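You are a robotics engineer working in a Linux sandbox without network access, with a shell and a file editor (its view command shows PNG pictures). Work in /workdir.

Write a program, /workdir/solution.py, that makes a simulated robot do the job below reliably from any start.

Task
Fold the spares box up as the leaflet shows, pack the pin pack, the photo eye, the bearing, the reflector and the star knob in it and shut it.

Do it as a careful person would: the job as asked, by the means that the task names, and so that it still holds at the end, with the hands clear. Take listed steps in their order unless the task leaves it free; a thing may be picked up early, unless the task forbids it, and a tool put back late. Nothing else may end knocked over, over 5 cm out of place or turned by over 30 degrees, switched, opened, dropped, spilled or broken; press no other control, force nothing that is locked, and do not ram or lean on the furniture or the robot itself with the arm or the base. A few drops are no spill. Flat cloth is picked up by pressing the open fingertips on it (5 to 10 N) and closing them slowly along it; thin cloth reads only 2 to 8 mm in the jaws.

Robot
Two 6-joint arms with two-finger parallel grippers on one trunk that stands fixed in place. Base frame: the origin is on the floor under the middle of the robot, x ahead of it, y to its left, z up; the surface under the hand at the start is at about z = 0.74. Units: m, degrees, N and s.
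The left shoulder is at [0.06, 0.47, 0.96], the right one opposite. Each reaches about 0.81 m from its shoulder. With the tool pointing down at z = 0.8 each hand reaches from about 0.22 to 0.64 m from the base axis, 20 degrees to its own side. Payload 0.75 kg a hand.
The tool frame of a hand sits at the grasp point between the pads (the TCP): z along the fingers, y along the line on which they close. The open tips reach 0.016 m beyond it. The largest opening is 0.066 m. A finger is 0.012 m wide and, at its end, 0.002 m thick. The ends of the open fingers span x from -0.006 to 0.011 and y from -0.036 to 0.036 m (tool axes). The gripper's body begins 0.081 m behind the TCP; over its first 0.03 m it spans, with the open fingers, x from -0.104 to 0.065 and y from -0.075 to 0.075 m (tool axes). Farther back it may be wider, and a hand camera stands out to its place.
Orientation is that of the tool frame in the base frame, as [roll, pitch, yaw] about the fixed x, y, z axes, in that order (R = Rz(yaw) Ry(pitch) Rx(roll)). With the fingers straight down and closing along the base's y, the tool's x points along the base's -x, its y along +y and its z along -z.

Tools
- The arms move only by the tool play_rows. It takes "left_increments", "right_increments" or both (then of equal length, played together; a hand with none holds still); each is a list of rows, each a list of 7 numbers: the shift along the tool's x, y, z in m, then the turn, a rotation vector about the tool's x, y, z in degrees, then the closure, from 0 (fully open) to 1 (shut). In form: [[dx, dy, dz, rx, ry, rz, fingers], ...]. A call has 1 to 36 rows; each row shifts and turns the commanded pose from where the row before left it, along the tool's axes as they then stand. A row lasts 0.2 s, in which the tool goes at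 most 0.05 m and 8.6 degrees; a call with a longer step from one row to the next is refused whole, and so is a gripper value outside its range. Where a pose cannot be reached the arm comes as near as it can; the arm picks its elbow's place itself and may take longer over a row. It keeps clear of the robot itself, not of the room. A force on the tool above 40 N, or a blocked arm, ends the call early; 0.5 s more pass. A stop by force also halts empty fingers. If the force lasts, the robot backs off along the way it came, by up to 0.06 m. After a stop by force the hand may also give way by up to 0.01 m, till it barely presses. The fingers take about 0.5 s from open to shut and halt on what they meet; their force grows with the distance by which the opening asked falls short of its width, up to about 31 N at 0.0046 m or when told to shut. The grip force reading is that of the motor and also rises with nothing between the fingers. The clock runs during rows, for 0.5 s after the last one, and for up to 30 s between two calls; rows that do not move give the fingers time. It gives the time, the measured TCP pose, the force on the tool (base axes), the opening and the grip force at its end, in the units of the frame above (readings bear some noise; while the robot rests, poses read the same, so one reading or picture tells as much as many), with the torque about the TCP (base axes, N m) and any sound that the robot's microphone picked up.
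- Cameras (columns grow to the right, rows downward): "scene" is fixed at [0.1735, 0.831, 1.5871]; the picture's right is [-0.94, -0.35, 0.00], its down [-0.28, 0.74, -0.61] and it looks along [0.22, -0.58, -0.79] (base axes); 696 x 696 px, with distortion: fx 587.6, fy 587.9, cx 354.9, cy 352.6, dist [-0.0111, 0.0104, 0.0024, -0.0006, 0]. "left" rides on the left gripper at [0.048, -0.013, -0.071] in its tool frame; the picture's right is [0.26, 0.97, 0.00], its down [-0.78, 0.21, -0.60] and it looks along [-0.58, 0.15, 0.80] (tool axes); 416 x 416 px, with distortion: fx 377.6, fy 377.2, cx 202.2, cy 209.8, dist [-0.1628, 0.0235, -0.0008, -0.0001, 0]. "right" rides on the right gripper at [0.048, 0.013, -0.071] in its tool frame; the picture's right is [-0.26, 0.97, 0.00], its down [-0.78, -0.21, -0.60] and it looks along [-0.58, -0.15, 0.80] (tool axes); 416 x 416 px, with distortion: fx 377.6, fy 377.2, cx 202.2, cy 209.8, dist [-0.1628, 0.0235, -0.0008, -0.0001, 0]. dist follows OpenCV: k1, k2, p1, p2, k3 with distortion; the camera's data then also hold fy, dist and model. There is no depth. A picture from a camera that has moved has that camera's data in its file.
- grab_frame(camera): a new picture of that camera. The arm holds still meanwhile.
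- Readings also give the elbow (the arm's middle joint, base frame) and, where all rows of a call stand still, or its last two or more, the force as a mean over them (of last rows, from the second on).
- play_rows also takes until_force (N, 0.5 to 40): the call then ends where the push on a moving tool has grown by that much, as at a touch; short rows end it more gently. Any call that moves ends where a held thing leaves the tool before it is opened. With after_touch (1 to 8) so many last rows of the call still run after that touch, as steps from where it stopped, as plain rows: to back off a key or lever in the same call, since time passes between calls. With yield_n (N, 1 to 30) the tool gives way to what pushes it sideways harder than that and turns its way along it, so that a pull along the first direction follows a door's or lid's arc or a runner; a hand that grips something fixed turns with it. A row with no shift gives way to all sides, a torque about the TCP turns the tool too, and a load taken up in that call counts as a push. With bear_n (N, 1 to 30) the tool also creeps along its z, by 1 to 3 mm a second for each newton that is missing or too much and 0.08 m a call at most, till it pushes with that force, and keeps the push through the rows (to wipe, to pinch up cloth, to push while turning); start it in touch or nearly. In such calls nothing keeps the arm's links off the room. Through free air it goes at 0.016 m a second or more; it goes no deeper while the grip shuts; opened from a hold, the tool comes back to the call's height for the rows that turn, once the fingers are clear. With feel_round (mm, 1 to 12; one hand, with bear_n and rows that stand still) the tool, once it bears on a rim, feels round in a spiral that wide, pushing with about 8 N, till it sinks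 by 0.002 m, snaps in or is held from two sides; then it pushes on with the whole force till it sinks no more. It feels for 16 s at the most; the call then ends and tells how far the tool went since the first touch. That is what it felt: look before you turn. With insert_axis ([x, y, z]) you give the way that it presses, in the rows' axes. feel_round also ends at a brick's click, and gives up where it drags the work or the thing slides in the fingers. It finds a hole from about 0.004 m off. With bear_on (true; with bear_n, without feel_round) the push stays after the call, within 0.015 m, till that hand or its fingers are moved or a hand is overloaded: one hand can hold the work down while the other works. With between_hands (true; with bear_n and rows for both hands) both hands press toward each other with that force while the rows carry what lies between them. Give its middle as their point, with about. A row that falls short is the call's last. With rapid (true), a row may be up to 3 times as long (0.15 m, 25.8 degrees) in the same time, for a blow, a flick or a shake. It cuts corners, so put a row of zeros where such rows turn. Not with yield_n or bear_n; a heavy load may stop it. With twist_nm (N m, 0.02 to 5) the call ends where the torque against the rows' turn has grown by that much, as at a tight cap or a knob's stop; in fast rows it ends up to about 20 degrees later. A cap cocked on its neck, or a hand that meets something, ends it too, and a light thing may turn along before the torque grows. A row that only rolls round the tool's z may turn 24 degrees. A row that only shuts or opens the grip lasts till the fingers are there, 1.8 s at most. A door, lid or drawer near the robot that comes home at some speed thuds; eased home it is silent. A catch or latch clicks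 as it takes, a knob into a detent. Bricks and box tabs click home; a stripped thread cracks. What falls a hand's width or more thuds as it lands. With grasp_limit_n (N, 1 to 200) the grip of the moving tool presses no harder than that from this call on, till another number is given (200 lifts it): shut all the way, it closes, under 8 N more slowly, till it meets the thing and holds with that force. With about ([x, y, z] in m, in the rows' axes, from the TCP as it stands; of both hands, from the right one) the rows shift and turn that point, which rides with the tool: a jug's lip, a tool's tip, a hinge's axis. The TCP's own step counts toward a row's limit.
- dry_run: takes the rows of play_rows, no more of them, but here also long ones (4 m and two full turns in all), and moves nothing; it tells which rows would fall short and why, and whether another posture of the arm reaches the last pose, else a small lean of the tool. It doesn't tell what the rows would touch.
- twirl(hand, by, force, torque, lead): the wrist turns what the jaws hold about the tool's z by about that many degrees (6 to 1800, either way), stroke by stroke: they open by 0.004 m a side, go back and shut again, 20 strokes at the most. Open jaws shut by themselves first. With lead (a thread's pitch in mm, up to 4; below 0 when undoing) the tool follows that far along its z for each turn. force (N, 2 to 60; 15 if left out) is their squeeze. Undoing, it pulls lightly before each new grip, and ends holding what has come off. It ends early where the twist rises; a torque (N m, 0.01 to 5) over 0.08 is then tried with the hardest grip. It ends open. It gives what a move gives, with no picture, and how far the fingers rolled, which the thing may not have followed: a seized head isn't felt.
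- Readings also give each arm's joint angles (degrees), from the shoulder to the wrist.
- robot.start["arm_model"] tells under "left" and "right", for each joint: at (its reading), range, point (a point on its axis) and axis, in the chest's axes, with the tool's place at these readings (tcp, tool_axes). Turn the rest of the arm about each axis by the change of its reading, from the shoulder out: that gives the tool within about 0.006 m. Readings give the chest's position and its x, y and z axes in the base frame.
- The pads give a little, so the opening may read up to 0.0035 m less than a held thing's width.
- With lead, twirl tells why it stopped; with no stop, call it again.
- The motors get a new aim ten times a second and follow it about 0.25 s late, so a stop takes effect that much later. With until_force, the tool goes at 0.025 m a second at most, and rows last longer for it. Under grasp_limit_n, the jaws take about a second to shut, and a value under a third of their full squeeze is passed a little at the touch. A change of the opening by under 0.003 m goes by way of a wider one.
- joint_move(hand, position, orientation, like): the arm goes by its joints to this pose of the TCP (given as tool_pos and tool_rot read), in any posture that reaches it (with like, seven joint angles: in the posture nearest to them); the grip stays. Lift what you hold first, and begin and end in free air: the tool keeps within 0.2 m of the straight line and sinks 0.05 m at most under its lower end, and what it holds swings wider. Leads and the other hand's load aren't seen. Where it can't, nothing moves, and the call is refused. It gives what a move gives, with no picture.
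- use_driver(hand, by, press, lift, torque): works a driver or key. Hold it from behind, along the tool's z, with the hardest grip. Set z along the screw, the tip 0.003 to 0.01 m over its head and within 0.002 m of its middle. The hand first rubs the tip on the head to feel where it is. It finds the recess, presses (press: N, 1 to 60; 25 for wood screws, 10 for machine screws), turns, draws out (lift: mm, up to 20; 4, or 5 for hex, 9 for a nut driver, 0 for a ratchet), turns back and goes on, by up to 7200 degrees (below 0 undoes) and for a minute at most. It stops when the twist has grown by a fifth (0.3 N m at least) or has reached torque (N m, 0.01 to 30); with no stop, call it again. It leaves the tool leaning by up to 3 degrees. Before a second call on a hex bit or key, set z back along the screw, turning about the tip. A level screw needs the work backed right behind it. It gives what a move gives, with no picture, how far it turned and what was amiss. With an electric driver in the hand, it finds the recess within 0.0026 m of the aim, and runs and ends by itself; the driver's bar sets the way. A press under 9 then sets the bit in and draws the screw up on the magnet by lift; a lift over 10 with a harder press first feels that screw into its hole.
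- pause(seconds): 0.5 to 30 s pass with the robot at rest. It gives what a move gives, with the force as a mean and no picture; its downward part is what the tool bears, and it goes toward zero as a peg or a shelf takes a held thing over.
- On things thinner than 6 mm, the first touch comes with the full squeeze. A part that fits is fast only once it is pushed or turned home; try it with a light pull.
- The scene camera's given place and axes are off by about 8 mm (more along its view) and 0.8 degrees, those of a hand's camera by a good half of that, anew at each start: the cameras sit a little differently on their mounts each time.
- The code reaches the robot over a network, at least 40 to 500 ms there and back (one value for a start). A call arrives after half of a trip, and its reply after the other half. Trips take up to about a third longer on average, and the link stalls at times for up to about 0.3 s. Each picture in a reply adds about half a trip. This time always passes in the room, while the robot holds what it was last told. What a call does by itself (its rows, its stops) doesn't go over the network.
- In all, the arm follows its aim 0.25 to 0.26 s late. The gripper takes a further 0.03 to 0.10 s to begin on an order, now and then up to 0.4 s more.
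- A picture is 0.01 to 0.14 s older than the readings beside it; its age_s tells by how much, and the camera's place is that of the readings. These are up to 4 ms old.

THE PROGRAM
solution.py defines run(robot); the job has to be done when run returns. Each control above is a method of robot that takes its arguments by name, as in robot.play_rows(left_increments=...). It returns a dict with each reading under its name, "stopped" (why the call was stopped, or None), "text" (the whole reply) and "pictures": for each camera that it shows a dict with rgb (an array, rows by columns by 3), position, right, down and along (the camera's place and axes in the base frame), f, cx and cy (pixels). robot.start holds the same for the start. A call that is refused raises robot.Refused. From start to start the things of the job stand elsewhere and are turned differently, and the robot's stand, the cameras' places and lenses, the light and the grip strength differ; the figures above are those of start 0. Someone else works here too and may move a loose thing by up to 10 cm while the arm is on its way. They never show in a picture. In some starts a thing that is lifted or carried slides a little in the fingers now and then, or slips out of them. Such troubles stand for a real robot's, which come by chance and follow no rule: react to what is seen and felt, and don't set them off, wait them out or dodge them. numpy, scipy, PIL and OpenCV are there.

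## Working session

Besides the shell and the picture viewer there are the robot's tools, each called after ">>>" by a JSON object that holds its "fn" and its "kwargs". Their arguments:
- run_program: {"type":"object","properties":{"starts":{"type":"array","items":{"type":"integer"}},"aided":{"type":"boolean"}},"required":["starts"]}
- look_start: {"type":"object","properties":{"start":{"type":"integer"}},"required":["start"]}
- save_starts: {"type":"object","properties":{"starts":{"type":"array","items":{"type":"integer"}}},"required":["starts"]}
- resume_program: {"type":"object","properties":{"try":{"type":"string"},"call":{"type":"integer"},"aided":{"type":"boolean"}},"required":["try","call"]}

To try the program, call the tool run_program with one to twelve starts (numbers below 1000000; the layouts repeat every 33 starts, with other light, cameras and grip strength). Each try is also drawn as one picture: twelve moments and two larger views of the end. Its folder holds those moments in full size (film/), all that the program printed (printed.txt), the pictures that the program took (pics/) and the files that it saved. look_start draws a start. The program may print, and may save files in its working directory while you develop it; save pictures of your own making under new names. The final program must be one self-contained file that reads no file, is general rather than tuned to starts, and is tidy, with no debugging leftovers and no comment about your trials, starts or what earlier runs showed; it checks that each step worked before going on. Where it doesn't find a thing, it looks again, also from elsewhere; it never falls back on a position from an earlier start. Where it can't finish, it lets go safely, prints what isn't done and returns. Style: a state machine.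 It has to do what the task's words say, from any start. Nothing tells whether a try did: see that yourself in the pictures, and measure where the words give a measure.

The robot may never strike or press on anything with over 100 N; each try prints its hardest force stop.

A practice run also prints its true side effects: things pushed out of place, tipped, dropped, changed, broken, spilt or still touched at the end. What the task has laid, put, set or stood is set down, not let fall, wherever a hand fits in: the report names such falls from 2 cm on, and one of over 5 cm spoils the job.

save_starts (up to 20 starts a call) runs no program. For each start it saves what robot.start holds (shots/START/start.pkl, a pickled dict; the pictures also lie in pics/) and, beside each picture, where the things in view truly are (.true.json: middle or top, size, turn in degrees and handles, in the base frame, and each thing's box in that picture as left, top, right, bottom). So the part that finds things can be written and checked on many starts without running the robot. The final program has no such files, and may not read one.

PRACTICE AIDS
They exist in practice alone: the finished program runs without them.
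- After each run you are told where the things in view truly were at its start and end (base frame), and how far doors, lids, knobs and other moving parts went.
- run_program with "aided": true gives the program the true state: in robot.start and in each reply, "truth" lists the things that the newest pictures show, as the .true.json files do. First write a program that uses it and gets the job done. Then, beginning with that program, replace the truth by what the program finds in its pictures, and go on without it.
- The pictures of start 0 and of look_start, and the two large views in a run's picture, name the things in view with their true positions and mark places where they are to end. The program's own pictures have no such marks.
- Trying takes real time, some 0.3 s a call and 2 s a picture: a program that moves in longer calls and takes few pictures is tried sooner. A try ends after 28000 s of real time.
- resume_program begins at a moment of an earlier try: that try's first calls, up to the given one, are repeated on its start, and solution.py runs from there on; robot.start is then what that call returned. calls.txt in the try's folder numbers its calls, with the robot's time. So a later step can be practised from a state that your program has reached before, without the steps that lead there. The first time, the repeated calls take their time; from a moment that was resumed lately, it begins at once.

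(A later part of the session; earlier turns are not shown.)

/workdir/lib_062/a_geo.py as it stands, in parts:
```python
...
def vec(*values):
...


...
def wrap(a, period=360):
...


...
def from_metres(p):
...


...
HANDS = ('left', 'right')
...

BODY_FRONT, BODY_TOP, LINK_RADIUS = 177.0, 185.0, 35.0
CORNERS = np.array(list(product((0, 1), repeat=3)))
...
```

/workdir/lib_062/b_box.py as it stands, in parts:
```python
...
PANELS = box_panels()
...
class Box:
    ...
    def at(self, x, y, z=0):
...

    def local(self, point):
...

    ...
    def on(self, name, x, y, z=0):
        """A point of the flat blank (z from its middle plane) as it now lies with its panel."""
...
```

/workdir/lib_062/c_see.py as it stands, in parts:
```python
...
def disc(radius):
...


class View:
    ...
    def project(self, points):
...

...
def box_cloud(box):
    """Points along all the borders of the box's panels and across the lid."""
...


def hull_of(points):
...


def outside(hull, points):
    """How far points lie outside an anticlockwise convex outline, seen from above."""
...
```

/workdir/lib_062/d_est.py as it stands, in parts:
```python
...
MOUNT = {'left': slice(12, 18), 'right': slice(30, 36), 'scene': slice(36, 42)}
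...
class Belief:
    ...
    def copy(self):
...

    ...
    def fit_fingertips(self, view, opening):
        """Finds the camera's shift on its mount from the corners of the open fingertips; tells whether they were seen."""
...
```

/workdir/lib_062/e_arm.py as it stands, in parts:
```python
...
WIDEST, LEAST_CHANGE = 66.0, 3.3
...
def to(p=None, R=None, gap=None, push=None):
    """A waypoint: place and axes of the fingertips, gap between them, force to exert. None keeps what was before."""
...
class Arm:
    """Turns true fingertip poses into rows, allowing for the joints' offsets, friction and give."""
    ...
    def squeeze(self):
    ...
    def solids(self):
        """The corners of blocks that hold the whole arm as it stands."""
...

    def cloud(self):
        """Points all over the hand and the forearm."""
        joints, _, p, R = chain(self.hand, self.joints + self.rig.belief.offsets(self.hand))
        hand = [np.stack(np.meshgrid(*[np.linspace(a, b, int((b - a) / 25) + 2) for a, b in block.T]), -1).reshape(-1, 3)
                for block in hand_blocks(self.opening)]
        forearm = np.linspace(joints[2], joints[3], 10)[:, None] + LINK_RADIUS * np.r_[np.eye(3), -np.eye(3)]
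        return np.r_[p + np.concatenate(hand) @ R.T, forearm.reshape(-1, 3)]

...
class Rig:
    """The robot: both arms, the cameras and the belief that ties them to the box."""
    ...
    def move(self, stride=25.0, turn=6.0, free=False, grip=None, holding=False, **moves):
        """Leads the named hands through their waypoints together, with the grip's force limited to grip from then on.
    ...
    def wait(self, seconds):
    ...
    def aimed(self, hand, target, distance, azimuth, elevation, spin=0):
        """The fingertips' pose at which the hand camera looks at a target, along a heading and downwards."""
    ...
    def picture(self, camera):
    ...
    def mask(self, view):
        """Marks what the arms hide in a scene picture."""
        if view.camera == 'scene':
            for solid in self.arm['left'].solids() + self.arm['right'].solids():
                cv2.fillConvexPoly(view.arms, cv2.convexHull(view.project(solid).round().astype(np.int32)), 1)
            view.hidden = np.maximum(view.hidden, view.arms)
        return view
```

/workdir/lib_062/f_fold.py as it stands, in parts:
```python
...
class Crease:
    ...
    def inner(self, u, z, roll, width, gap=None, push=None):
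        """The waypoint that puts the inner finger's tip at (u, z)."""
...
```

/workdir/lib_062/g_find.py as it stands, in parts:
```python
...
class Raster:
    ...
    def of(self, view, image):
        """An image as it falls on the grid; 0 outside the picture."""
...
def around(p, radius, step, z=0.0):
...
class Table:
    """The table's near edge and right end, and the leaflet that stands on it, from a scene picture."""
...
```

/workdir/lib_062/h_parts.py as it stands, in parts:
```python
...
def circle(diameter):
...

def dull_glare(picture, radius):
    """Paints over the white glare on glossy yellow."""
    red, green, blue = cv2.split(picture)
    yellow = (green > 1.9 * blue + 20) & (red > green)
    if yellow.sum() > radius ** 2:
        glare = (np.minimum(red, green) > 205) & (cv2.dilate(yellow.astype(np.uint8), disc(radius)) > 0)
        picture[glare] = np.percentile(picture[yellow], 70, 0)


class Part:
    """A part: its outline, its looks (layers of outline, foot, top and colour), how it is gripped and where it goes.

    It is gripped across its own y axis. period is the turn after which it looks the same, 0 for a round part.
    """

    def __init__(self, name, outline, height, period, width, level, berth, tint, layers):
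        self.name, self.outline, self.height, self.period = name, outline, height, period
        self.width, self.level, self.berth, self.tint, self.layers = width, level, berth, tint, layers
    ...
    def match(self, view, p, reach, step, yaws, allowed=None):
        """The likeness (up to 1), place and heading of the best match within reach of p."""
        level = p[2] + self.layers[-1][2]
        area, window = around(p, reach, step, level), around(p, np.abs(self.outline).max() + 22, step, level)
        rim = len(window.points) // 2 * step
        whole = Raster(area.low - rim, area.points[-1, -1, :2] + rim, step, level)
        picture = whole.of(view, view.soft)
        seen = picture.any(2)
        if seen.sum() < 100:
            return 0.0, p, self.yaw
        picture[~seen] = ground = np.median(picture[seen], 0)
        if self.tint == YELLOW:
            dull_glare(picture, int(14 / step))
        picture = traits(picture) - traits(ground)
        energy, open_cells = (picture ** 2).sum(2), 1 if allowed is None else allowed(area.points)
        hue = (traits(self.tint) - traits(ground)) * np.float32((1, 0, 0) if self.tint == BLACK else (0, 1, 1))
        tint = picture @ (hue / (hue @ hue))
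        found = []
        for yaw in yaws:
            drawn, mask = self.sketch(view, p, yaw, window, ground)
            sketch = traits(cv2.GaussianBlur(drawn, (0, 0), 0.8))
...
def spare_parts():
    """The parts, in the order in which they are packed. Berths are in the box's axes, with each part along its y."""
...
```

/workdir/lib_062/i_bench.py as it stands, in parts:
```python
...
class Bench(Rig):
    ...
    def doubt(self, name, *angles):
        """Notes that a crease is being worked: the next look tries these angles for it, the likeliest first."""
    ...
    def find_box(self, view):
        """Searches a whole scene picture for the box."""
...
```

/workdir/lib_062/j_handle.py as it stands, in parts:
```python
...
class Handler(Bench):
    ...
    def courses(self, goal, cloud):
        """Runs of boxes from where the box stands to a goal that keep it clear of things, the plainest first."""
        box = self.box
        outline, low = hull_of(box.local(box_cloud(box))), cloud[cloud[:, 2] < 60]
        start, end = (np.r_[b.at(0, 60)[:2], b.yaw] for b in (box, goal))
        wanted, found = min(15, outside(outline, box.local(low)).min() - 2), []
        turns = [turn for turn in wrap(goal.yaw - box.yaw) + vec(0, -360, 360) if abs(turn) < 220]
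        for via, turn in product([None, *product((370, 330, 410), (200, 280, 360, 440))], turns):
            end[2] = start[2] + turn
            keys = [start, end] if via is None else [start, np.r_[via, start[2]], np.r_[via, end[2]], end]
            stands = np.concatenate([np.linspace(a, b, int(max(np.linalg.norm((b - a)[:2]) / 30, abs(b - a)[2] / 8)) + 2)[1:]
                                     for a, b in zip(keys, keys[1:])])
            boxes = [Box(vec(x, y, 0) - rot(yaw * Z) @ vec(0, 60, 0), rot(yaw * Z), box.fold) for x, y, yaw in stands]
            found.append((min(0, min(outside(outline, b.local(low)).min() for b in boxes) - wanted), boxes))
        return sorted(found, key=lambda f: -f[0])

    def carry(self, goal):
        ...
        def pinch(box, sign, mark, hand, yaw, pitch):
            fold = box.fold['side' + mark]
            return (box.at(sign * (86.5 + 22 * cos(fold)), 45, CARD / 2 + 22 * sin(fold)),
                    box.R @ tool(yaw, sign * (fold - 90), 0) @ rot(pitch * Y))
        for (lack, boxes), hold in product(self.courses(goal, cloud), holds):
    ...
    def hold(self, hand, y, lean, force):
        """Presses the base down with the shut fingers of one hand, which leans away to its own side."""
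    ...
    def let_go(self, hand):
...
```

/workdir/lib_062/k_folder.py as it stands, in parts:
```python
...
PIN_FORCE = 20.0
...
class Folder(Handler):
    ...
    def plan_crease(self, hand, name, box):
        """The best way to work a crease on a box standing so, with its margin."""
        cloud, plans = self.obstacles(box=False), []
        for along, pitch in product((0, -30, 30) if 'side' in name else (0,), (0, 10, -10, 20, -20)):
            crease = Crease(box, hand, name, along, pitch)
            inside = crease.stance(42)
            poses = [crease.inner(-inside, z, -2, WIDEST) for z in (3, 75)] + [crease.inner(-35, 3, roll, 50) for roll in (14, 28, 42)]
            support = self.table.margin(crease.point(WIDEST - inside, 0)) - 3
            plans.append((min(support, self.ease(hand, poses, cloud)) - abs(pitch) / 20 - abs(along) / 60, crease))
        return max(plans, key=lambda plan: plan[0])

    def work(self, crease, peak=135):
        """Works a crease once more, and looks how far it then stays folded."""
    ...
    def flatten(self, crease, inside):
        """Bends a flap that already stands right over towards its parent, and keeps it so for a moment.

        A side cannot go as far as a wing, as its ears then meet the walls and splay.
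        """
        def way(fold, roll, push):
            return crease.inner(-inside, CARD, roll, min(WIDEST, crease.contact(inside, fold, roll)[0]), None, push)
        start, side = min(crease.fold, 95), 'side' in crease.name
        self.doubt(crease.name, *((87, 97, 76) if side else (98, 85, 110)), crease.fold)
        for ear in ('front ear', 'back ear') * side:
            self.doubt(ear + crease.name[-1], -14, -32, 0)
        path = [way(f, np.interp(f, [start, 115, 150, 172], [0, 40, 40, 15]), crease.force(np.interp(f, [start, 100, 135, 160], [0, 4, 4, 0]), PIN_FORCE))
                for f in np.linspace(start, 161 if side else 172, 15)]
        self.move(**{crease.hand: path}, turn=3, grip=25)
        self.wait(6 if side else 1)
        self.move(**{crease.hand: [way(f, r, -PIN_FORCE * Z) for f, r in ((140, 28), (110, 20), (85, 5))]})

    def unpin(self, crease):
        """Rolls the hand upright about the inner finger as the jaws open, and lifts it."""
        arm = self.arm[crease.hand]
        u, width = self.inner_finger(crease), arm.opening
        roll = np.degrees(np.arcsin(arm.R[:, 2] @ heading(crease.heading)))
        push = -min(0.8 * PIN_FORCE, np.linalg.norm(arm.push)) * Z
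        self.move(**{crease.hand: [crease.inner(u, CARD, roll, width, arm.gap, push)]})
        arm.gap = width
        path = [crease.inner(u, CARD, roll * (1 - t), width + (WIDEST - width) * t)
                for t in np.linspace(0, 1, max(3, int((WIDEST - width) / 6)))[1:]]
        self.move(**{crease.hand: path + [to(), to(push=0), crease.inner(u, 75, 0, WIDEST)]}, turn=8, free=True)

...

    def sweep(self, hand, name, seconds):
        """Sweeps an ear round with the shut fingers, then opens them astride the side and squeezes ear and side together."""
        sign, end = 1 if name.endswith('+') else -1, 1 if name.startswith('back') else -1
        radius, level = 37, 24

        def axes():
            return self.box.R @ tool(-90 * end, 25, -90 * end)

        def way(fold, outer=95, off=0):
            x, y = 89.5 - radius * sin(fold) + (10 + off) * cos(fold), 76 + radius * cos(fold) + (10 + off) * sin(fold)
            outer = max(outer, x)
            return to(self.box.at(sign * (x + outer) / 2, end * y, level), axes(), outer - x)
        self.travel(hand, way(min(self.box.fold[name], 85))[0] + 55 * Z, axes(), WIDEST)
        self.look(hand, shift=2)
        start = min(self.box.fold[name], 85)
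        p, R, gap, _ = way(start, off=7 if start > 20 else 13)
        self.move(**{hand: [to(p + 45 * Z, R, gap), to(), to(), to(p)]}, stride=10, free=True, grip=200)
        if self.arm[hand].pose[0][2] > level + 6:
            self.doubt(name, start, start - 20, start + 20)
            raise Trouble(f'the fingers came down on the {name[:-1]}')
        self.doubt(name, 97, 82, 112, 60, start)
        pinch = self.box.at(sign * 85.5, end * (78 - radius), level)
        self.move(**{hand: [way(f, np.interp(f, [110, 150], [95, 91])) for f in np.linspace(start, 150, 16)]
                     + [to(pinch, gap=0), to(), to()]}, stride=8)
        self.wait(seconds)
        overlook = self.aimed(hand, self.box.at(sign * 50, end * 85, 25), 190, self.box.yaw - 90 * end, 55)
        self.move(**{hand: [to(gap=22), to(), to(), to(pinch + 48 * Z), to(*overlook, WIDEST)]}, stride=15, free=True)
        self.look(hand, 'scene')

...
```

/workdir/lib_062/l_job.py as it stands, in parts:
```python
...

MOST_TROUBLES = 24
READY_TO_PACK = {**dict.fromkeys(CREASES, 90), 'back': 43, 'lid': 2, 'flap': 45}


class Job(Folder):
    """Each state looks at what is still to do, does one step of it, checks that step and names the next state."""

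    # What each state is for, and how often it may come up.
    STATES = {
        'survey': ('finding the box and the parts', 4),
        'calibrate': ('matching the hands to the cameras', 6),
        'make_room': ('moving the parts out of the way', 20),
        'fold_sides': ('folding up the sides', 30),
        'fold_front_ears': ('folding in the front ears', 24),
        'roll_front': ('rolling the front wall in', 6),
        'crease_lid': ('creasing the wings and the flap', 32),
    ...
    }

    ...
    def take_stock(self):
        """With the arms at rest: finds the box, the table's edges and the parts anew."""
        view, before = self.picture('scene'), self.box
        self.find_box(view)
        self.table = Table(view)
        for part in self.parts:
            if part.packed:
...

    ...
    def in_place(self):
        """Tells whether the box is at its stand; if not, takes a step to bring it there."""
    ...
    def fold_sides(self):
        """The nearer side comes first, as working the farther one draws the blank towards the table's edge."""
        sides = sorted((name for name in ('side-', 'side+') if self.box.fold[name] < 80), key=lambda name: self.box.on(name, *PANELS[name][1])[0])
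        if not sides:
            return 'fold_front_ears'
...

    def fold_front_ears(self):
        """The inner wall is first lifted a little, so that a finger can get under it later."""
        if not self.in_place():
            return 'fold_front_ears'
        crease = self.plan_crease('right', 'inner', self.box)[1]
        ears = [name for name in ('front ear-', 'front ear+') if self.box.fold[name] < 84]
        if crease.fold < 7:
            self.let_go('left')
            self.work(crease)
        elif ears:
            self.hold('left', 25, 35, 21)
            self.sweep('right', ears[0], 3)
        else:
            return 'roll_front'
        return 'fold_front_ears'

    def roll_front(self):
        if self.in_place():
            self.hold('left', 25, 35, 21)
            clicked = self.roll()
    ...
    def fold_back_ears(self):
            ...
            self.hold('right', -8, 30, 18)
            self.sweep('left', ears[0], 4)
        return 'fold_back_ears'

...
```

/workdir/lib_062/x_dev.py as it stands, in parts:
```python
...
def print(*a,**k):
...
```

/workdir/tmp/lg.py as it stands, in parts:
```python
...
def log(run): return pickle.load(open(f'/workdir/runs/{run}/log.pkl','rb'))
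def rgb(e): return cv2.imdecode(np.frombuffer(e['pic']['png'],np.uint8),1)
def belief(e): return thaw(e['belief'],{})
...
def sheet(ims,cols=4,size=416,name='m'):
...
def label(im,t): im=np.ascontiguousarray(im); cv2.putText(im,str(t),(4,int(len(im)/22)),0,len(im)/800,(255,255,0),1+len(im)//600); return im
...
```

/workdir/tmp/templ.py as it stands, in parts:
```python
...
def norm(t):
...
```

```bash
cd /workdir; cat > /tmp/ed1.py <<'EOF'
import re
def sub(path, old, new, count=1):
    s=open(path).read()
    assert s.count(old)>=1, (path, old[:60])
    assert count!=1 or s.count(old)==1, (path, 'many', old[:60])
    open(path,'w').write(s.replace(old,new))
EOF
cat > /tmp/e.py <<'EOF'
exec(open('/tmp/ed1.py').read())
K='lib/k_folder.py'; L='lib/l_job.py'; J='lib/j_handle.py'; I='lib/i_bench.py'; H='lib/h_parts.py'; E='lib/e_arm.py'; A='lib/a_geo.py'
# B
sub(K,"""        for along, pitch in product((0, -30, 30) if 'side' in name else (0,), (0, 10, -10, 20, -20)):""",
"""        for along, pitch in product((0, -30, 30) if 'side' in name else (0,), (0,) if name == 'inner' else (0, 10, -10, 20, -20)):""")
# C
sub(K,"self.wait(6 if side else 1)","self.wait(8 if side else 1)")
# H
sub(K,"""        push = -min(0.8 * PIN_FORCE, np.linalg.norm(arm.push)) * Z""","""        push = -min(0.45 * PIN_FORCE, np.linalg.norm(arm.push)) * Z""")
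sub(K,"""crease.inner(u, 75, 0, WIDEST)]}, turn=8, free=True)""","""crease.inner(u, 75, 0, WIDEST)]}, turn=5, free=True)""")
# A
sub(K,'''    def sweep(self, hand, name, seconds):
        """Sweeps an ear round with the shut fingers, then opens them astride the side and squeezes ear and side together."""
''','''    def sweep(self, hand, name, peak):
        """Sweeps an ear round with one finger while the other backs up the side; for the sharpest fold they then squeeze."""
''')
sub(K,"""        self.doubt(name, 97, 82, 112, 60, start)
        pinch = self.box.at(sign * 85.5, end * (78 - radius), level)
        self.move(**{hand: [way(f, np.interp(f, [110, 150], [95, 91])) for f in np.linspace(start, 150, 16)]
                     + [to(pinch, gap=0), to(), to()]}, stride=8)
        self.wait(seconds)
        overlook = self.aimed(hand, self.box.at(sign * 50, end * 85, 25), 190, self.box.yaw - 90 * end, 55)
        self.move(**{hand: [to(gap=22), to(), to(), to(pinch + 48 * Z), to(*overlook, WIDEST)]}, stride=15, free=True)
""","""        self.doubt(name, *(0.55 * peak + vec(0, -15, 15, -35)), start)
        path = [way(f, np.interp(f, [110, 150], [95, 91])) for f in np.linspace(start, min(peak, 150), 16)]
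        if peak > 150:
            self.move(**{hand: path + [to(self.box.at(sign * 85.5, end * (78 - radius), level), gap=0), to(), to()]}, stride=8)
            self.wait(4)
            self.move(**{hand: [to(gap=22), to(), to()]})
        else:
            self.move(**{hand: path + [to(), way(100)]}, stride=8)
        overlook = self.aimed(hand, self.box.at(sign * 50, end * 85, 25), 190, self.box.yaw - 90 * end, 55)
        self.move(**{hand: [to(self.arm[hand].p + 48 * Z), to(*overlook, WIDEST)]}, stride=15, free=True)
""")
sub(L,'''        """The inner wall is first lifted a little, so that a finger can get under it later."""
        if not self.in_place():
            return 'fold_front_ears'
        crease = self.plan_crease('right', 'inner', self.box)[1]
        ears = [name for name in ('front ear-', 'front ear+') if self.box.fold[name] < 84]
        if crease.fold < 7:
            self.let_go('left')
            self.work(crease)
        elif ears:
            self.hold('left', 25, 35, 21)
            self.sweep('right', ears[0], 3)
        else:
            return 'roll_front'
        return 'fold_front_ears'

    def roll_front(self):
        if self.in_place():
''','''        """They are left short of square, so that they spring against the front wall and stay clear of the inner wall."""
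        ears = [name for name in ('front ear-', 'front ear+') if self.box.fold[name] < 0.43 * EAR_PEAK]
        if not ears:
            return 'lift_front'
        if self.in_place():
            self.hold('left', 25, 35, 21)
            self.sweep('right', ears[0], EAR_PEAK)
        return 'fold_front_ears'

    def lift_front(self):
        """The inner wall is lifted a little, so that a finger can get under it."""
        crease = self.plan_crease('right', 'inner', self.box)[1]
        if crease.fold + self.box.fold['front'] > 7:
            return 'roll_front'
        if self.in_place():
            self.let_go('left')
            self.work(crease)
        return 'lift_front'

    def roll_front(self):
        if self.in_place():
''')
sub(L,"""        'fold_front_ears': ('folding in the front ears', 24),
""","""        'fold_front_ears': ('folding in the front ears', 20),
        'lift_front': ('lifting the front wall', 12),
""")
sub(L,"self.sweep('left', ears[0], 4)","self.sweep('left', ears[0], 176)")
sub(L,"MOST_TROUBLES = 24\n","MOST_TROUBLES = 24\nEAR_PEAK = 134\n")
# C sides
sub(L,"""        sides = sorted((name for name in ('side-', 'side+') if self.box.fold[name] < 80), key=lambda name: self.box.on(name, *PANELS[name][1])[0])
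""","""        least = 85 if self.visits['fold_sides'] < 18 else 80
        sides = sorted((name for name in ('side-', 'side+') if self.box.fold[name] < least), key=lambda name: self.box.on(name, *PANELS[name][1])[0])
""")
sub(J,"""            fold = box.fold['side' + mark]
""","""            fold = box.fold['side' + mark]
            fold += np.clip(91 - fold, 0, 6)
""")
# D
sub(L,'''        """With the arms at rest: finds the box, the table's edges and the parts anew."""
        view, before = self.picture('scene'), self.box
        self.find_box(view)
        self.table = Table(view)
''','''        """With the arms at rest: finds the box and the parts anew, and the table's edges while the blank is untouched."""
        view, before = self.picture('scene'), self.box
        self.find_box(view)
        if not self.visits['make_room']:
            self.table = Table(view)
''')
# E
sub(J,'''        """Runs of boxes from where the box stands to a goal that keep it clear of things, the plainest first."""
        box = self.box
        outline, low = hull_of(box.local(box_cloud(box))), cloud[cloud[:, 2] < 60]
        start, end = (np.r_[b.at(0, 60)[:2], b.yaw] for b in (box, goal))
        wanted, found = min(15, outside(outline, box.local(low)).min() - 2), []
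        turns = [turn for turn in wrap(goal.yaw - box.yaw) + vec(0, -360, 360) if abs(turn) < 220]
        for via, turn in product([None, *product((370, 330, 410), (200, 280, 360, 440))], turns):
''','''        """Runs of boxes from where the box stands to a goal that keep it clear of things and of the robot, the plainest first."""
        def spare(b):
            x = (b.p + points @ b.R.T)[:, 0]
            return vec(outside(outline, b.local(low)).min(), x[points[:, 2] > 12].min() - PLATFORM_EDGE, (x.min() - 80) / 2)
        box = self.box
        points, low = box.local(box_cloud(box)), cloud[cloud[:, 2] < 60]
        start, end = (np.r_[b.at(0, 60)[:2], b.yaw] for b in (box, goal))
        outline, found = hull_of(points), []
        wanted = np.minimum(15, spare(box) - 2)
        turns = [turn for turn in wrap(goal.yaw - box.yaw) + vec(0, -360, 360) if abs(turn) < 250]
        for via, turn in product([None, *product((370, 410, 330, 450), (200, 280, 360, 440, 120))], turns):
''')
sub(J,"found.append((min(0, min(outside(outline, b.local(low)).min() for b in boxes) - wanted), boxes))","found.append((min(0, *((spare(b) - wanted).min() for b in boxes)), boxes))")
sub(A,"BODY_FRONT, BODY_TOP, LINK_RADIUS = 177.0, 185.0, 35.0","BODY_FRONT, BODY_TOP, PLATFORM_EDGE, LINK_RADIUS = 177.0, 185.0, 157.0, 35.0")
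EOF
python /tmp/e.py && python tmp/t_course.py 062_start0 062_start7 062_start9 062_start21 062_start23 062_start27 062_start28
```

```text
062_start0 198 [427.9 418.4] -176 to [388.  15.] lack 0 min x 113.0 high [243.6 542.2  30.5] near 208 leaflet 634.0
062_start7 207 [445.2 309.5] 19 to [394.   11.4] lack 0 min x 254.0 high [ 298.8 -117.5   37. ] near 260 leaflet 758.0
062_start9 175 [395.8 277.5] 32 to [396.   10.2] lack 0 min x 175.0 high [240.1 303.3  24.5] near 262 leaflet 626.0
062_start9 251 [436.   43.1] 9 to [392.   12.6] lack 0 min x 273.0 high [282.5 137.   24.7] near 258 leaflet 622.0
062_start9 291 [394.8  18.7] 1 to [450.  -22.2] lack 0 min x 291.0 high [302.2 128.2  24.1] near 316 leaflet 622.0
062_start9 316 [486.6  12. ] 10 to [392.   12.6] lack 0 min x 273.0 high [282.9 137.5  24. ] near 258 leaflet 622.0
062_start9 344 [393.7  14. ] 0 to [450.  -22.2] lack 0 min x 293.0 high [303.2 126.5  24.1] near 316 leaflet 620.0
062_start9 372 [456.2 -16.2] 2 to [392.   12.6] lack 0 min x 273.0 high [283.  137.5  24.1] near 258 leaflet 620.0
062_start9 396 [427.2  44. ] 7 to [392.   12.6] lack 0 min x 273.0 high [283.1 137.4  24.2] near 258 leaflet 620.0
062_start21 193 [413.  326.6] 1 to [392.   12.6] lack 0 min x 273.0 high [ 275.6 -115.4   29.1] near 258 leaflet 660.0
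062_start21 246 [424.4  46.3] 8 to [392.   12.6] lack 0 min x 273.0 high [276.8 133.2  25.8] near 258 leaflet 660.0
062_start23 70 [413.3 126.6] -31 to [414. 140.] lack 0 min x 256.0 high [255.9  56.4  18.5] near 264 leaflet 640.0
062_start23 150 [389.1 148. ] -2 to [398.   9.] lack 0 min x 270.0 high [270.4  -4.8  28.1] near 264 leaflet 640.0
062_start23 214 [437.8  46.9] 11 to [398.   9.] lack 0 min x 275.0 high [282.2 129.3  25.7] near 264 leaflet 640.0
062_start23 238 [432.6  39.7] 7 to [398.   9.] lack 0 min x 279.0 high [281.9 129.2  25.4] near 264 leaflet 640.0
062_start23 262 [434.4  38.8] 7 to [398.   9.] lack 0 min x 279.0 high [282.  129.3  25.5] near 264 leaflet 640.0
062_start23 286 [435.4  38.7] 7 to [398.   9.] lack 0 min x 279.0 high [282.  129.3  25.5] near 264 leaflet 640.0
062_start23 310 [435.5  40.4] 7 to [398.   9.] lack 0 min x 279.0 high [282.  129.3  25.5] near 264 leaflet 640.0
062_start23 334 [435.9  36.2] 7 to [398.   9.] lack 0 min x 279.0 high [282.2 129.4  25.4] near 264 leaflet 640.0
062_start23 358 [432.9  33.1] 6 to [398.   9.] lack 0 min x 279.0 high [282.1 129.4  25.4] near 264 leaflet 640.0
062_start23 382 [437.9  41.3] 8 to [398.   9.] lack 0 min x 279.0 high [282.3 129.4  25.4] near 264 leaflet 640.0
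062_start23 406 [434.   39.3] 7 to [398.   9.] lack 0 min x 279.0 high [282.3 129.4  25.5] near 264 leaflet 640.0
062_start27 200 [410.  381.3] -29 to [388.  15.] lack 0 min x 246.0 high [246.1 291.9  17.9] near 216 leaflet 688.0
062_start27 253 [421.5  37.5] 6 to [388.  15.] lack 0 min x 269.0 high [270.5 133.7  15.4] near 216 leaflet 688.0
062_start27 277 [421.4  33.5] 6 to [388.  15.] lack 0 min x 269.0 high [270.7 133.9  15.2] near 216 leaflet 688.0
062_start27 309 [423.3  42.5] 7 to [388.  15.] lack 0 min x 269.0 high [270.8 133.9  15.4] near 216 leaflet 688.0
062_start27 333 [418.7  39. ] 6 to [388.  15.] lack 0 min x 269.0 high [270.5 133.8  15.2] near 216 leaflet 688.0
062_start27 357 [416.5  32.4] 6 to [388.  15.] lack 0 min x 269.0 high [270.6 133.9  15.1] near 216 leaflet 688.0
062_start27 381 [427.7  38.6] 7 to [388.  15.] lack 0 min x 269.0 high [270.7 133.9  15.2] near 216 leaflet 688.0
062_start27 405 [422.6  42.3] 5 to [388.  15.] lack 0 min x 269.0 high [270.8 133.9  15.2] near 216 leaflet 688.0
062_start27 429 [422.   38.9] 6 to [388.  15.] lack 0 min x 269.0 high [270.7 134.   15.1] near 216 leaflet 688.0
062_start28 137 [273.1 169.4] 7 to [388. 140.] lack 0 min x 154.0 high [375.8 247.7  12.5] near 208 leaflet 628.0
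062_start28 218 [394.9 142.8] 0 to [452.  -23.4] lack 0 min x 285.0 high [292.5 -15.7  28.5] near 318 leaflet 626.0
062_start28 280 [466.  -14.5] 3 to [388.  15.] lack 0 min x 269.0 high [279.6 139.6  25.3] near 208 leaflet 626.0
062_start28 305 [422.2  43.7] 6 to [388.  15.] lack 0 min x 269.0 high [279.8 139.7  25.2] near 208 leaflet 626.0
062_start28 329 [422.8  38.5] 7 to [388.  15.] lack 0 min x 269.0 high [279.8 139.6  25.3] near 208 leaflet 626.0
062_start28 357 [395.4  18.7] 1 to [452.  -23.4] lack 0 min x 294.0 high [304.9 128.5  25. ] near 318 leaflet 626.0
062_start28 385 [458.  -20.4] 3 to [388.  15.] lack 0 min x 269.0 high [279.6 139.6  25.2] near 208 leaflet 626.0
062_start28 409 [425.6  43.9] 6 to [388.  15.] lack 0 min x 269.0 high [279.7 139.6  25.2] near 208 leaflet 626.0
062_start28 433 [422.6  42.7] 6 to [388.  15.] lack 0 min x 269.0 high [279.6 139.6  25.2] near 208 leaflet 626.0
```

```bash
cd /workdir; grep -n "spot photo eye [lr]" runs/06[12]_*/log.txt | head -20; grep -n -A1 "take photo eye" runs/06[12]_*/log.txt | head -30; cat tmp/show.py
```

```text
runs/061_start21/log.txt:60:   spot photo eye r True [468.9 -18.8] err [ 2.1 -4.2] -1 z10 tilt0
runs/061_start28/log.txt:74:   spot photo eye r False [ 321.  -150.7] err [ 4.  -5.3] -1 z10 tilt0
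runs/061_start28/log.txt:92:   spot photo eye r False [ 320.8 -150.6] err [ 4.2 -5.4] -1 z10 tilt0
runs/061_start28/log.txt:99:   spot photo eye r False [ 320.9 -150.6] err [ 4.1 -5.4] -1 z10 tilt0
runs/061_start28/log.txt:106:   spot photo eye r False [ 321.  -150.6] err [ 4.  -5.4] -1 z10 tilt0
runs/061_start28/log.txt:113:   spot photo eye r False [ 321.  -150.6] err [ 4.  -5.4] -1 z10 tilt0
runs/061_start28/log.txt:120:   spot photo eye r False [ 321.  -150.6] err [ 4.  -5.4] -1 z10 tilt0
runs/061_start28/log.txt:127:   spot photo eye r False [ 321.1 -150.6] err [ 3.9 -5.4] -1 z10 tilt0
runs/061_start28/log.txt:134:   spot photo eye r False [ 321.1 -150.6] err [ 3.9 -5.4] -1 z10 tilt0
runs/061_start28/log.txt:141:   spot photo eye r False [ 321.1 -150.7] err [ 3.9 -5.3] -1 z10 tilt0
runs/061_start28/log.txt:148:   spot photo eye r False [ 321.1 -150.7] err [ 3.9 -5.3] -1 z10 tilt0
runs/061_start28/log.txt:155:   spot photo eye r False [ 321.2 -150.7] err [ 3.8 -5.3] -1 z10 tilt0
runs/061_start28/log.txt:162:   spot photo eye r False [ 321.2 -150.7] err [ 3.8 -5.3] -1 z10 tilt0
runs/061_start28/log.txt:169:   spot photo eye r False [ 321.2 -150.7] err [ 3.8 -5.3] -1 z10 tilt0
runs/061_start28/log.txt:176:   spot photo eye r False [ 321.3 -150.7] err [ 3.7 -5.3] -1 z10 tilt0
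runs/062_start0/log.txt:61:   spot photo eye r True [302.1   5.2] err [-1.1  2.8] 2 z10 tilt0
runs/062_start21/log.txt:56:   spot photo eye r True [469.  -17.8] err [ 2.  -5.2] -1 z10 tilt0
runs/062_start27/log.txt:65:   spot photo eye r True [346.5  65.4] err [0.5 0.6] 0 z10 tilt0
runs/062_start28/log.txt:72:   spot photo eye r True [ 323.7 -149.2] err [ -4.7 -16.8] 0 z10 tilt0
runs/062_start28/log.txt:79:   spot photo eye r True [ 303.1 -192.9] err [ 0.9 -8.1] 5 z10 tilt0
runs/061_start21/log.txt:59: #199 take photo eye [473.3 -20.3] right [ 6. 24.  0.]
runs/061_start21/log.txt-60-   spot photo eye r True [468.9 -18.8] err [ 2.1 -4.2] -1 z10 tilt0
--
runs/061_start28/log.txt:73: #200 take photo eye [ 321.  -150.7] right [107.  15.   0.]
runs/061_start28/log.txt-74-   spot photo eye r False [ 321.  -150.7] err [ 4.  -5.3] -1 z10 tilt0
--
runs/061_start28/log.txt:91: #227 take photo eye [ 320.8 -150.6] right [107.  15.   0.]
runs/061_start28/log.txt-92-   spot photo eye r False [ 320.8 -150.6] err [ 4.2 -5.4] -1 z10 tilt0
--
runs/061_start28/log.txt:98: #233 take photo eye [ 320.9 -150.6] right [107.  15.   0.]
runs/061_start28/log.txt-99-   spot photo eye r False [ 320.9 -150.6] err [ 4.1 -5.4] -1 z10 tilt0
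--
runs/061_start28/log.txt:105: #239 take photo eye [ 321.  -150.6] right [107.  15.   0.]
runs/061_start28/log.txt-106-   spot photo eye r False [ 321.  -150.6] err [ 4.  -5.4] -1 z10 tilt0
--
runs/061_start28/log.txt:112: #245 take photo eye [ 321.  -150.6] right [107.  15.   0.]
runs/061_start28/log.txt-113-   spot photo eye r False [ 321.  -150.6] err [ 4.  -5.4] -1 z10 tilt0
--
runs/061_start28/log.txt:119: #251 take photo eye [ 321.  -150.6] right [107.  15.   0.]
runs/061_start28/log.txt-120-   spot photo eye r False [ 321.  -150.6] err [ 4.  -5.4] -1 z10 tilt0
--
runs/061_start28/log.txt:126: #257 take photo eye [ 321.1 -150.6] right [107.  15.   0.]
runs/061_start28/log.txt-127-   spot photo eye r False [ 321.1 -150.6] err [ 3.9 -5.4] -1 z10 tilt0
--
runs/061_start28/log.txt:133: #263 take photo eye [ 321.1 -150.6] right [107.  15.   0.]
runs/061_start28/log.txt-134-   spot photo eye r False [ 321.1 -150.6] err [ 3.9 -5.4] -1 z10 tilt0
--
runs/061_start28/log.txt:140: #269 take photo eye [ 321.1 -150.7] right [107.  15.   0.]
runs/061_start28/log.txt-141-   spot photo eye r False [ 321.1 -150.7] err [ 3.9 -5.3] -1 z10 tilt0
--
"""show.py RUN:n,n,n ..."""
exec(open('/workdir/tmp/lg.py').read())
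ims=[]
for a in sys.argv[1:]:
    run,ns=a.split(':'); L=log(run)
    for n in ns.split(','):
        e=min(L,key=lambda e:abs(e['n']-int(n))); ims.append(label(cv2.resize(crop(e),(416,416),interpolation=cv2.INTER_CUBIC),f"{run[-7:]} #{e['n']}"))
sheet(ims,cols=min(4,len(ims)))
```

```bash
cd /workdir; cat > /tmp/e.py <<'EOF'
exec(open('/tmp/ed1.py').read())
K='lib/k_folder.py'; L='lib/l_job.py'; J='lib/j_handle.py'; I='lib/i_bench.py'; H='lib/h_parts.py'; E='lib/e_arm.py'; A='lib/a_geo.py'
sub(E,'''        """Marks what the arms hide in a scene picture."""
        if view.camera == 'scene':
            for solid in self.arm['left'].solids() + self.arm['right'].solids():
                cv2.fillConvexPoly(view.arms, cv2.convexHull(view.project(solid).round().astype(np.int32)), 1)
            view.hidden = np.maximum(view.hidden, view.arms)
        return view
''','''        """Marks what the arms hide in a scene picture, or the fingers in a hand's picture."""
        scene = view.camera == 'scene'
        for solid in self.arm['left'].solids() + self.arm['right'].solids() if scene else self.arm[view.camera].fingers():
            cv2.fillConvexPoly(view.arms, cv2.convexHull(view.project(solid).round().astype(np.int32)), 1)
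        if scene:
            view.hidden = np.maximum(view.hidden, view.arms)
        return view
''')
sub(E,'''    def cloud(self):
''','''    def fingers(self):
        """The corners of solids that hold the two fingers."""
        p, R = self.pose
        half = self.opening / 2
        corners = np.array([(x, y, z) for z, low, high in ((2, half - 1, half + 5), (-30, half - 1, half + 22), (-62, 0.7 * half, half + 30))
                            for y in (low, high) for x in (-12, 12)])
        return [p + corners * (1, side, 1) @ R.T for side in (-1, 1)]

    def cloud(self):
''')
EOF
python /tmp/e.py; cat > /tmp/t.py <<'EOF'
exec(open('/workdir/tmp/lg.py').read())
def rig(e):
    g=Rig.__new__(Rig); g.readings=e['last']; g.belief=belief(e); g.arm={h:Arm(g,h) for h in HANDS}; return g
ims=[]
for run,n in (('061_start28',204),('062_start28',204),('062_start28',214),('062_start27',170),('062_start0',170),('062_start21',170),('062_start7',170),('062_start23',170)):
    L=[e for e in log(run) if e['cam']!='scene']
    c=[e for e in L if 'photo eye' in e['truth'] and np.linalg.norm(from_metres(e['truth']['photo eye']['centre'])-view(e).p)<200] or L
    e=min(c,key=lambda e:abs(e['n']-n)); g=rig(e); v=g.mask(view(e,g.belief)); im=v.rgb.copy()
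    cs,_=cv2.findContours(v.arms.astype(np.uint8),cv2.RETR_LIST,cv2.CHAIN_APPROX_NONE); cv2.drawContours(im,cs,-1,(0,255,0),1)
    ims.append(label(im,f"{run} {e['n']}"))
sheet(ims)
EOF
python /tmp/t.py
```

```text
(no output)
```

View /workdir/tmp/m.png

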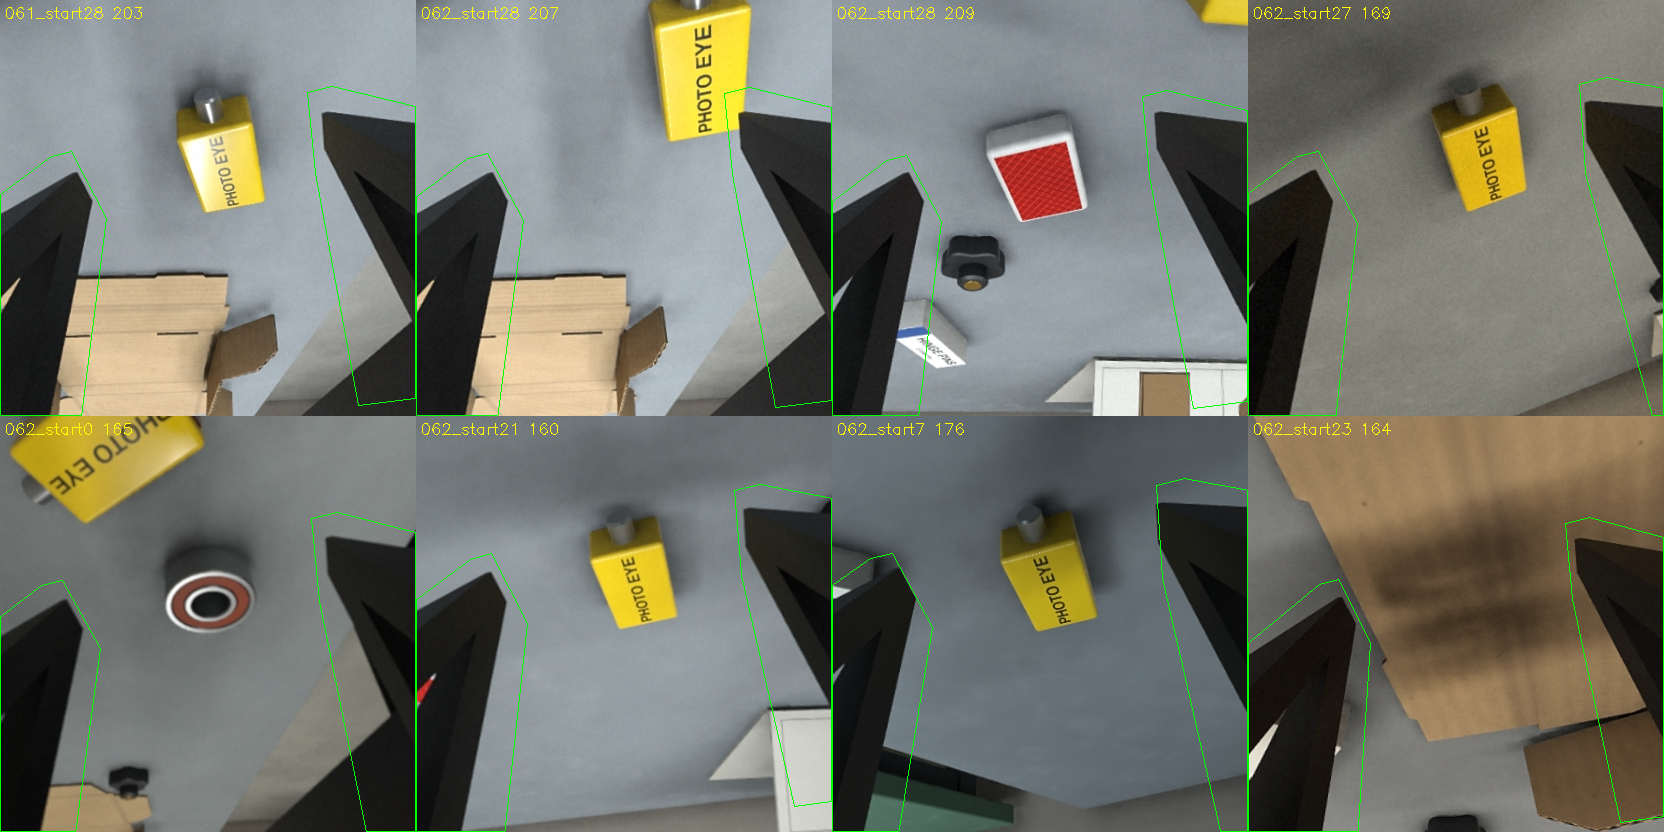

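```bash
cd /workdir; cat > /tmp/e.py <<'EOF'
exec(open('/tmp/ed1.py').read())
K='lib/k_folder.py'; L='lib/l_job.py'; J='lib/j_handle.py'; I='lib/i_bench.py'; H='lib/h_parts.py'; E='lib/e_arm.py'; A='lib/a_geo.py'
s=open(H).read(); a=s.index('def dull_glare'); b=s.index('class Part')
open(H,'w').write(s[:a]+'''def dull_glare(picture, radius):
    """Paints over the glare and the print within each patch of glossy yellow."""
    red, green, blue = cv2.split(picture)
    yellow = (green > 1.9 * blue + 20) & (red > green)
    pale = (green > blue + 35) & (np.abs(red - green) < 0.07 * red) & (green > 200)
    count, labels = cv2.connectedComponents(cv2.morphologyEx((yellow | pale).astype(np.uint8), cv2.MORPH_CLOSE, disc(radius)))
    for patch in (labels == label for label in range(1, count)):
        if (patch & yellow).sum() > 4 * radius ** 2:
            hull = cv2.fillConvexPoly(np.zeros(patch.shape, np.uint8), cv2.convexHull(cv2.findNonZero(patch.astype(np.uint8))), 1)
            picture[(hull > 0) & ~yellow] = np.percentile(picture[patch & yellow], 70, 0)


'''+s[b:])
sub(H,"dull_glare(picture, int(14 / step))","dull_glare(picture, int(5 / step))")
sub(H,"seen = picture.any(2)\n","seen = picture.any(2) & (whole.of(view, view.arms) < 0.5)\n")
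sub(E,"((2, half - 1, half + 5), (-30, half - 1, half + 22), (-62, 0.7 * half, half + 30))","((1, half, half + 5), (-30, half, half + 22), (-62, 0.5 * half, half + 30))")
sub(E,"for y in (low, high) for x in (-12, 12)])","for y in (low, high) for x in (-9, 10)])")
EOF
python /tmp/e.py; python tmp/t_spot.py 061_start28,062_start28,062_start9,062_start27,062_start0,062_start21,062_start7,061_start9
cat > /tmp/t.py <<'EOF'
exec(open('/workdir/tmp/lg.py').read())
for run in '061_start28 062_start28 062_start9 062_start27 062_start0 062_start21 062_start7 062_start23'.split():
  for h in HANDS:
    L=[e for e in log(run) if e['cam']==h and e['last'][h+'_opening']>0.064]; out=[]
    for e in [L[0],L[1],L[2],L[len(L)//2],L[-1]]:
        b=belief(e); v=view(e,b); got=[]
        b.observe=lambda J,m,s:got.append(m)
        P=b.P.copy(); b.P=b.P+np.eye(len(P))*100
        b.fit_fingertips(v,e['last'][h+'_opening']*1000); out.append(f"#{e['n']}{np.round(got[0]).astype(int) if got else None}")
    print(run[-7:],h[0],*out,'mount',b.x[MOUNT[h]])
EOF
python /tmp/t.py
```

```text
reflector 28#93:0.94[-1,1,0] 28#209:0.96[-1,14,-1] 28#218:0.96[-1,-2,1] 28#117:0.94[0,-1,0] 28#209:0.96[-1,-1,0] t9#155:0.97[-0,-3,1] 27#191:0.94[4,-3,1] 21#182:0.93[5,-5,1] 21#184:0.93[5,-6,1] 21#205:0.93[4,-6,1] 21#220:0.93[4,-5,1] t9#145:0.97[-1,-4,1]
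star knob 28#104:0.91[1,-1] 28#128:0.91[1,-1] 28#230:0.56[1,-2] 28#247:0.57[1,-2] t9#166:0.85[1,-2] t0#189:0.85[2,-3] 21#171:0.90[6,-1] t7#198:0.85[-1,-3] t9#156:0.87[2,-2] t9#165:0.90[1,-2] t9#174:0.89[1,-2] t9#183:0.89[1,-2] t9#192:0.88[1,-3] t9#201:0.86[1,-3] t9#210:0.88[1,-3] t9#219:0.88[1,-3] t9#230:0.86[0,-3] t9#232:0.87[0,-3] t9#241:0.89[0,-2]
photo eye 28#203:0.68[3,-8,1] 28#229:0.67[3,-7,-1] 28#235:0.68[3,-8,-1] 28#241:0.66[2,-7,-1] 28#247:0.65[3,-8,-1] 28#253:0.66[3,-7,-1] 28#259:0.65[3,-7,-1] 28#265:0.65[2,-7,-1] 28#271:0.66[3,-7,-1] 28#277:0.64[3,-7,-3] 28#283:0.65[4,-6,-1] 28#289:0.66[3,-7,-1] 28#295:0.64[3,-7,-1] 28#301:0.66[3,-7,-1] 28#198:0.68[-5,-17,0] 28#271:0.66[2,-6,1] 27#169:0.84[0,1,0] t0#154:0.83[-1,3,2] 21#160:0.82[2,-5,-1]
pin pack t9#143:0.78[-1,-0,-1] 27#157:0.81[3,6,1] 21#149:0.74[5,-2,-3] t7#165:0.78[-1,-3,-1]
start28 l #5[ 42 -10  14 -17] #7[ 5  0  1 -2] #9[ 3  0  0 -2] #89[ 2  0  0 -1] #199[ 2  0  0 -1] mount [ -1.   -7.2 -11.1  -0.1   0.3   0.3]
start28 r #12[-10   4   2   0] #14[-1  0  1  0] #16[-1  0  0  0] #241[-1  0  0  0] #301[0 0 0 0] mount [ 1.8  1.2 -3.8 -0.2  0.1 -0.1]
start28 l #5[ 42 -10  14 -17] #7[ 5  0  1 -2] #9[ 3  0 -1 -2] #164[ 2  0  0 -1] #443[ 2  0  0 -1] mount [ -1.   -7.  -11.1  -0.    0.3   0.3]
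start28 r #12[-10   4   2   0] #14[-1  0  0  0] #16[-1  0  0  0] #320[-1  0  0  0] #477[-1  0  1 -1] mount [ 1.7  1.3 -3.5 -0.1  0.2 -0.1]
_start9 l #5[-11 -16  -6 -12] #7[0 0 0 0] #9[0 0 0 0] #114[0 0 0 0] #406[0 0 0 0] mount [-3.9  2.7 -0.9  0.   0.7 -0.2]
_start9 r #12[-55 -27   0 -26] #14[ 13 -38  54 -54] #16[ 10 -14  -4  -6] #242[-1  0  2  2] #424[0 0 2 1] mount [-6.5 -2.2  0.1  0.3 -0.4  0.2]
start27 l #5[ 5  4 -5  2] #7[ 1  0 -1  0] #10[0 0 0 0] #134[0 0 0 0] #431[0 1 0 2] mount [ 1.8 -0.9 -2.9 -0.2  0.1 -0.2]
start27 r #13[ 4 -8 -7 -2] #15[-1  1  1  1] #17[ 24 -55  54 -19] #241[-1  0  1  0] #420[-1  0  2  0] mount [-3.2 -0.6  3.7 -0.3 -0.   0.2]
_start0 l #5[-8  5  0  4] #7[0 0 0 0] #10[0 1 0 0] #92[0 1 0 0] #305[-27 -54   0   0] mount [0.  1.2 3.  0.  0.  0.2]
_start0 r #13[-7 14 -7 13] #15[ 1  0 30 -6] #17[-55   5  -1   0] #244[ 0  0 -1  0] #356[ 0 -1  0 -1] mount [ 1.9  1.5  2.4 -0.4  0.1 -0.1]
start21 l #5[ -5 -19  11 -11] #7[ 0  1 -1  1] #10[0 0 0 1] #89[0 0 0 1] #256[-1  0  0  1] mount [-5.8  0.5  2.6  0.   0.3 -0.2]
start21 r #13[-41  28  54 -29] #15[  3 -22  54 -25] #17[-7  0 -5  0] #184[-1  1  0  0] #261[0 1 1 0] mount [-0.6 -1.  -3.4 -0.1 -0.5 -0. ]
_start7 l #5[ 4 -4 13 -3] #7[-1  1 -1 -1] #9[0 0 0 0] #106[-1  0  0  0] #342[ 50 -55   0   0] mount [-3.  -1.8  2.5 -0.3  0.3  0.2]
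_start7 r #12[-55 -46  -4 -15] #14[  2  -9  54 -48] #16[-55  24   1  -6] #270[-7 -1  6 -5] #339[-6  0  6 -5] mount [-3.8  1.1  1.5  0.3 -0.1  0.1]
start23 l #5[  8  18 -14  12] #7[  2   1 -18 -55] #9[ 1  1 -2  1] #129[ 0  0 -1  0] #416[0 0 0 0] mount [ 7.  -0.8 -5.6  0.2 -0.  -0.1]
start23 r #12[ -2  15  -4 -55] #14[ 1 34 23 28] #16[-1  2  3  2] #202[-1  1  3  1] #421[-1  1  4  0] mount [ 6.1 -0.6 -5.5  0.   0.2  0.3]
```

```bash
cd /workdir; cat > /tmp/t.py <<'EOF'
exec(open('/workdir/tmp/lg.py').read())
ims=[]
for run,n in (('062_start28',198),('061_start28',203),('062_start9',180)):
    L=[e for e in log(run) if e['cam']!='scene']
    c=[e for e in L if 'photo eye' in e['truth'] and np.linalg.norm(from_metres(e['truth']['photo eye']['centre'])-view(e).p)<260] or L
    e=min(c,key=lambda e:abs(e['n']-n)); v=view(e); im=v.rgb.copy(); part=spare_parts()[1]
    t=e['truth'].get('photo eye'); print(e['n'],t)
    if not t: continue
    c=from_metres(t['centre'])*(1,1,0)
    for u in v.project(part.points(c,t['yaw'])): cv2.circle(im,tuple(u.astype(int)),2,(255,0,0),-1)
    ims.append(label(im,f"{run} {e['n']}"))
    r=around(c,60,1.0,20); pic=r.of(v,v.soft); ims.append(pic.clip(0,255).astype(np.uint8)); dull_glare(pic,5); ims.append(pic.clip(0,255).astype(np.uint8))
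sheet(ims,3)
EOF
python /tmp/t.py
```

```text
198 {'name': 'photo eye', 'centre': [0.319, -0.166, 0.75], 'size': [0.058, 0.03, 0.02], 'yaw': -73.0, 'tilt': 0, 'foot_top_z': [0.74, 0.76]}
203 {'name': 'photo eye', 'centre': [0.325, -0.156, 0.75], 'size': [0.058, 0.03, 0.02], 'yaw': -74.0, 'tilt': 0, 'foot_top_z': [0.74, 0.76]}
189 {'name': 'photo eye', 'centre': [0.584, -0.082, 0.75], 'size': [0.058, 0.03, 0.02], 'yaw': 4.0, 'tilt': 0, 'foot_top_z': [0.74, 0.76]}
```

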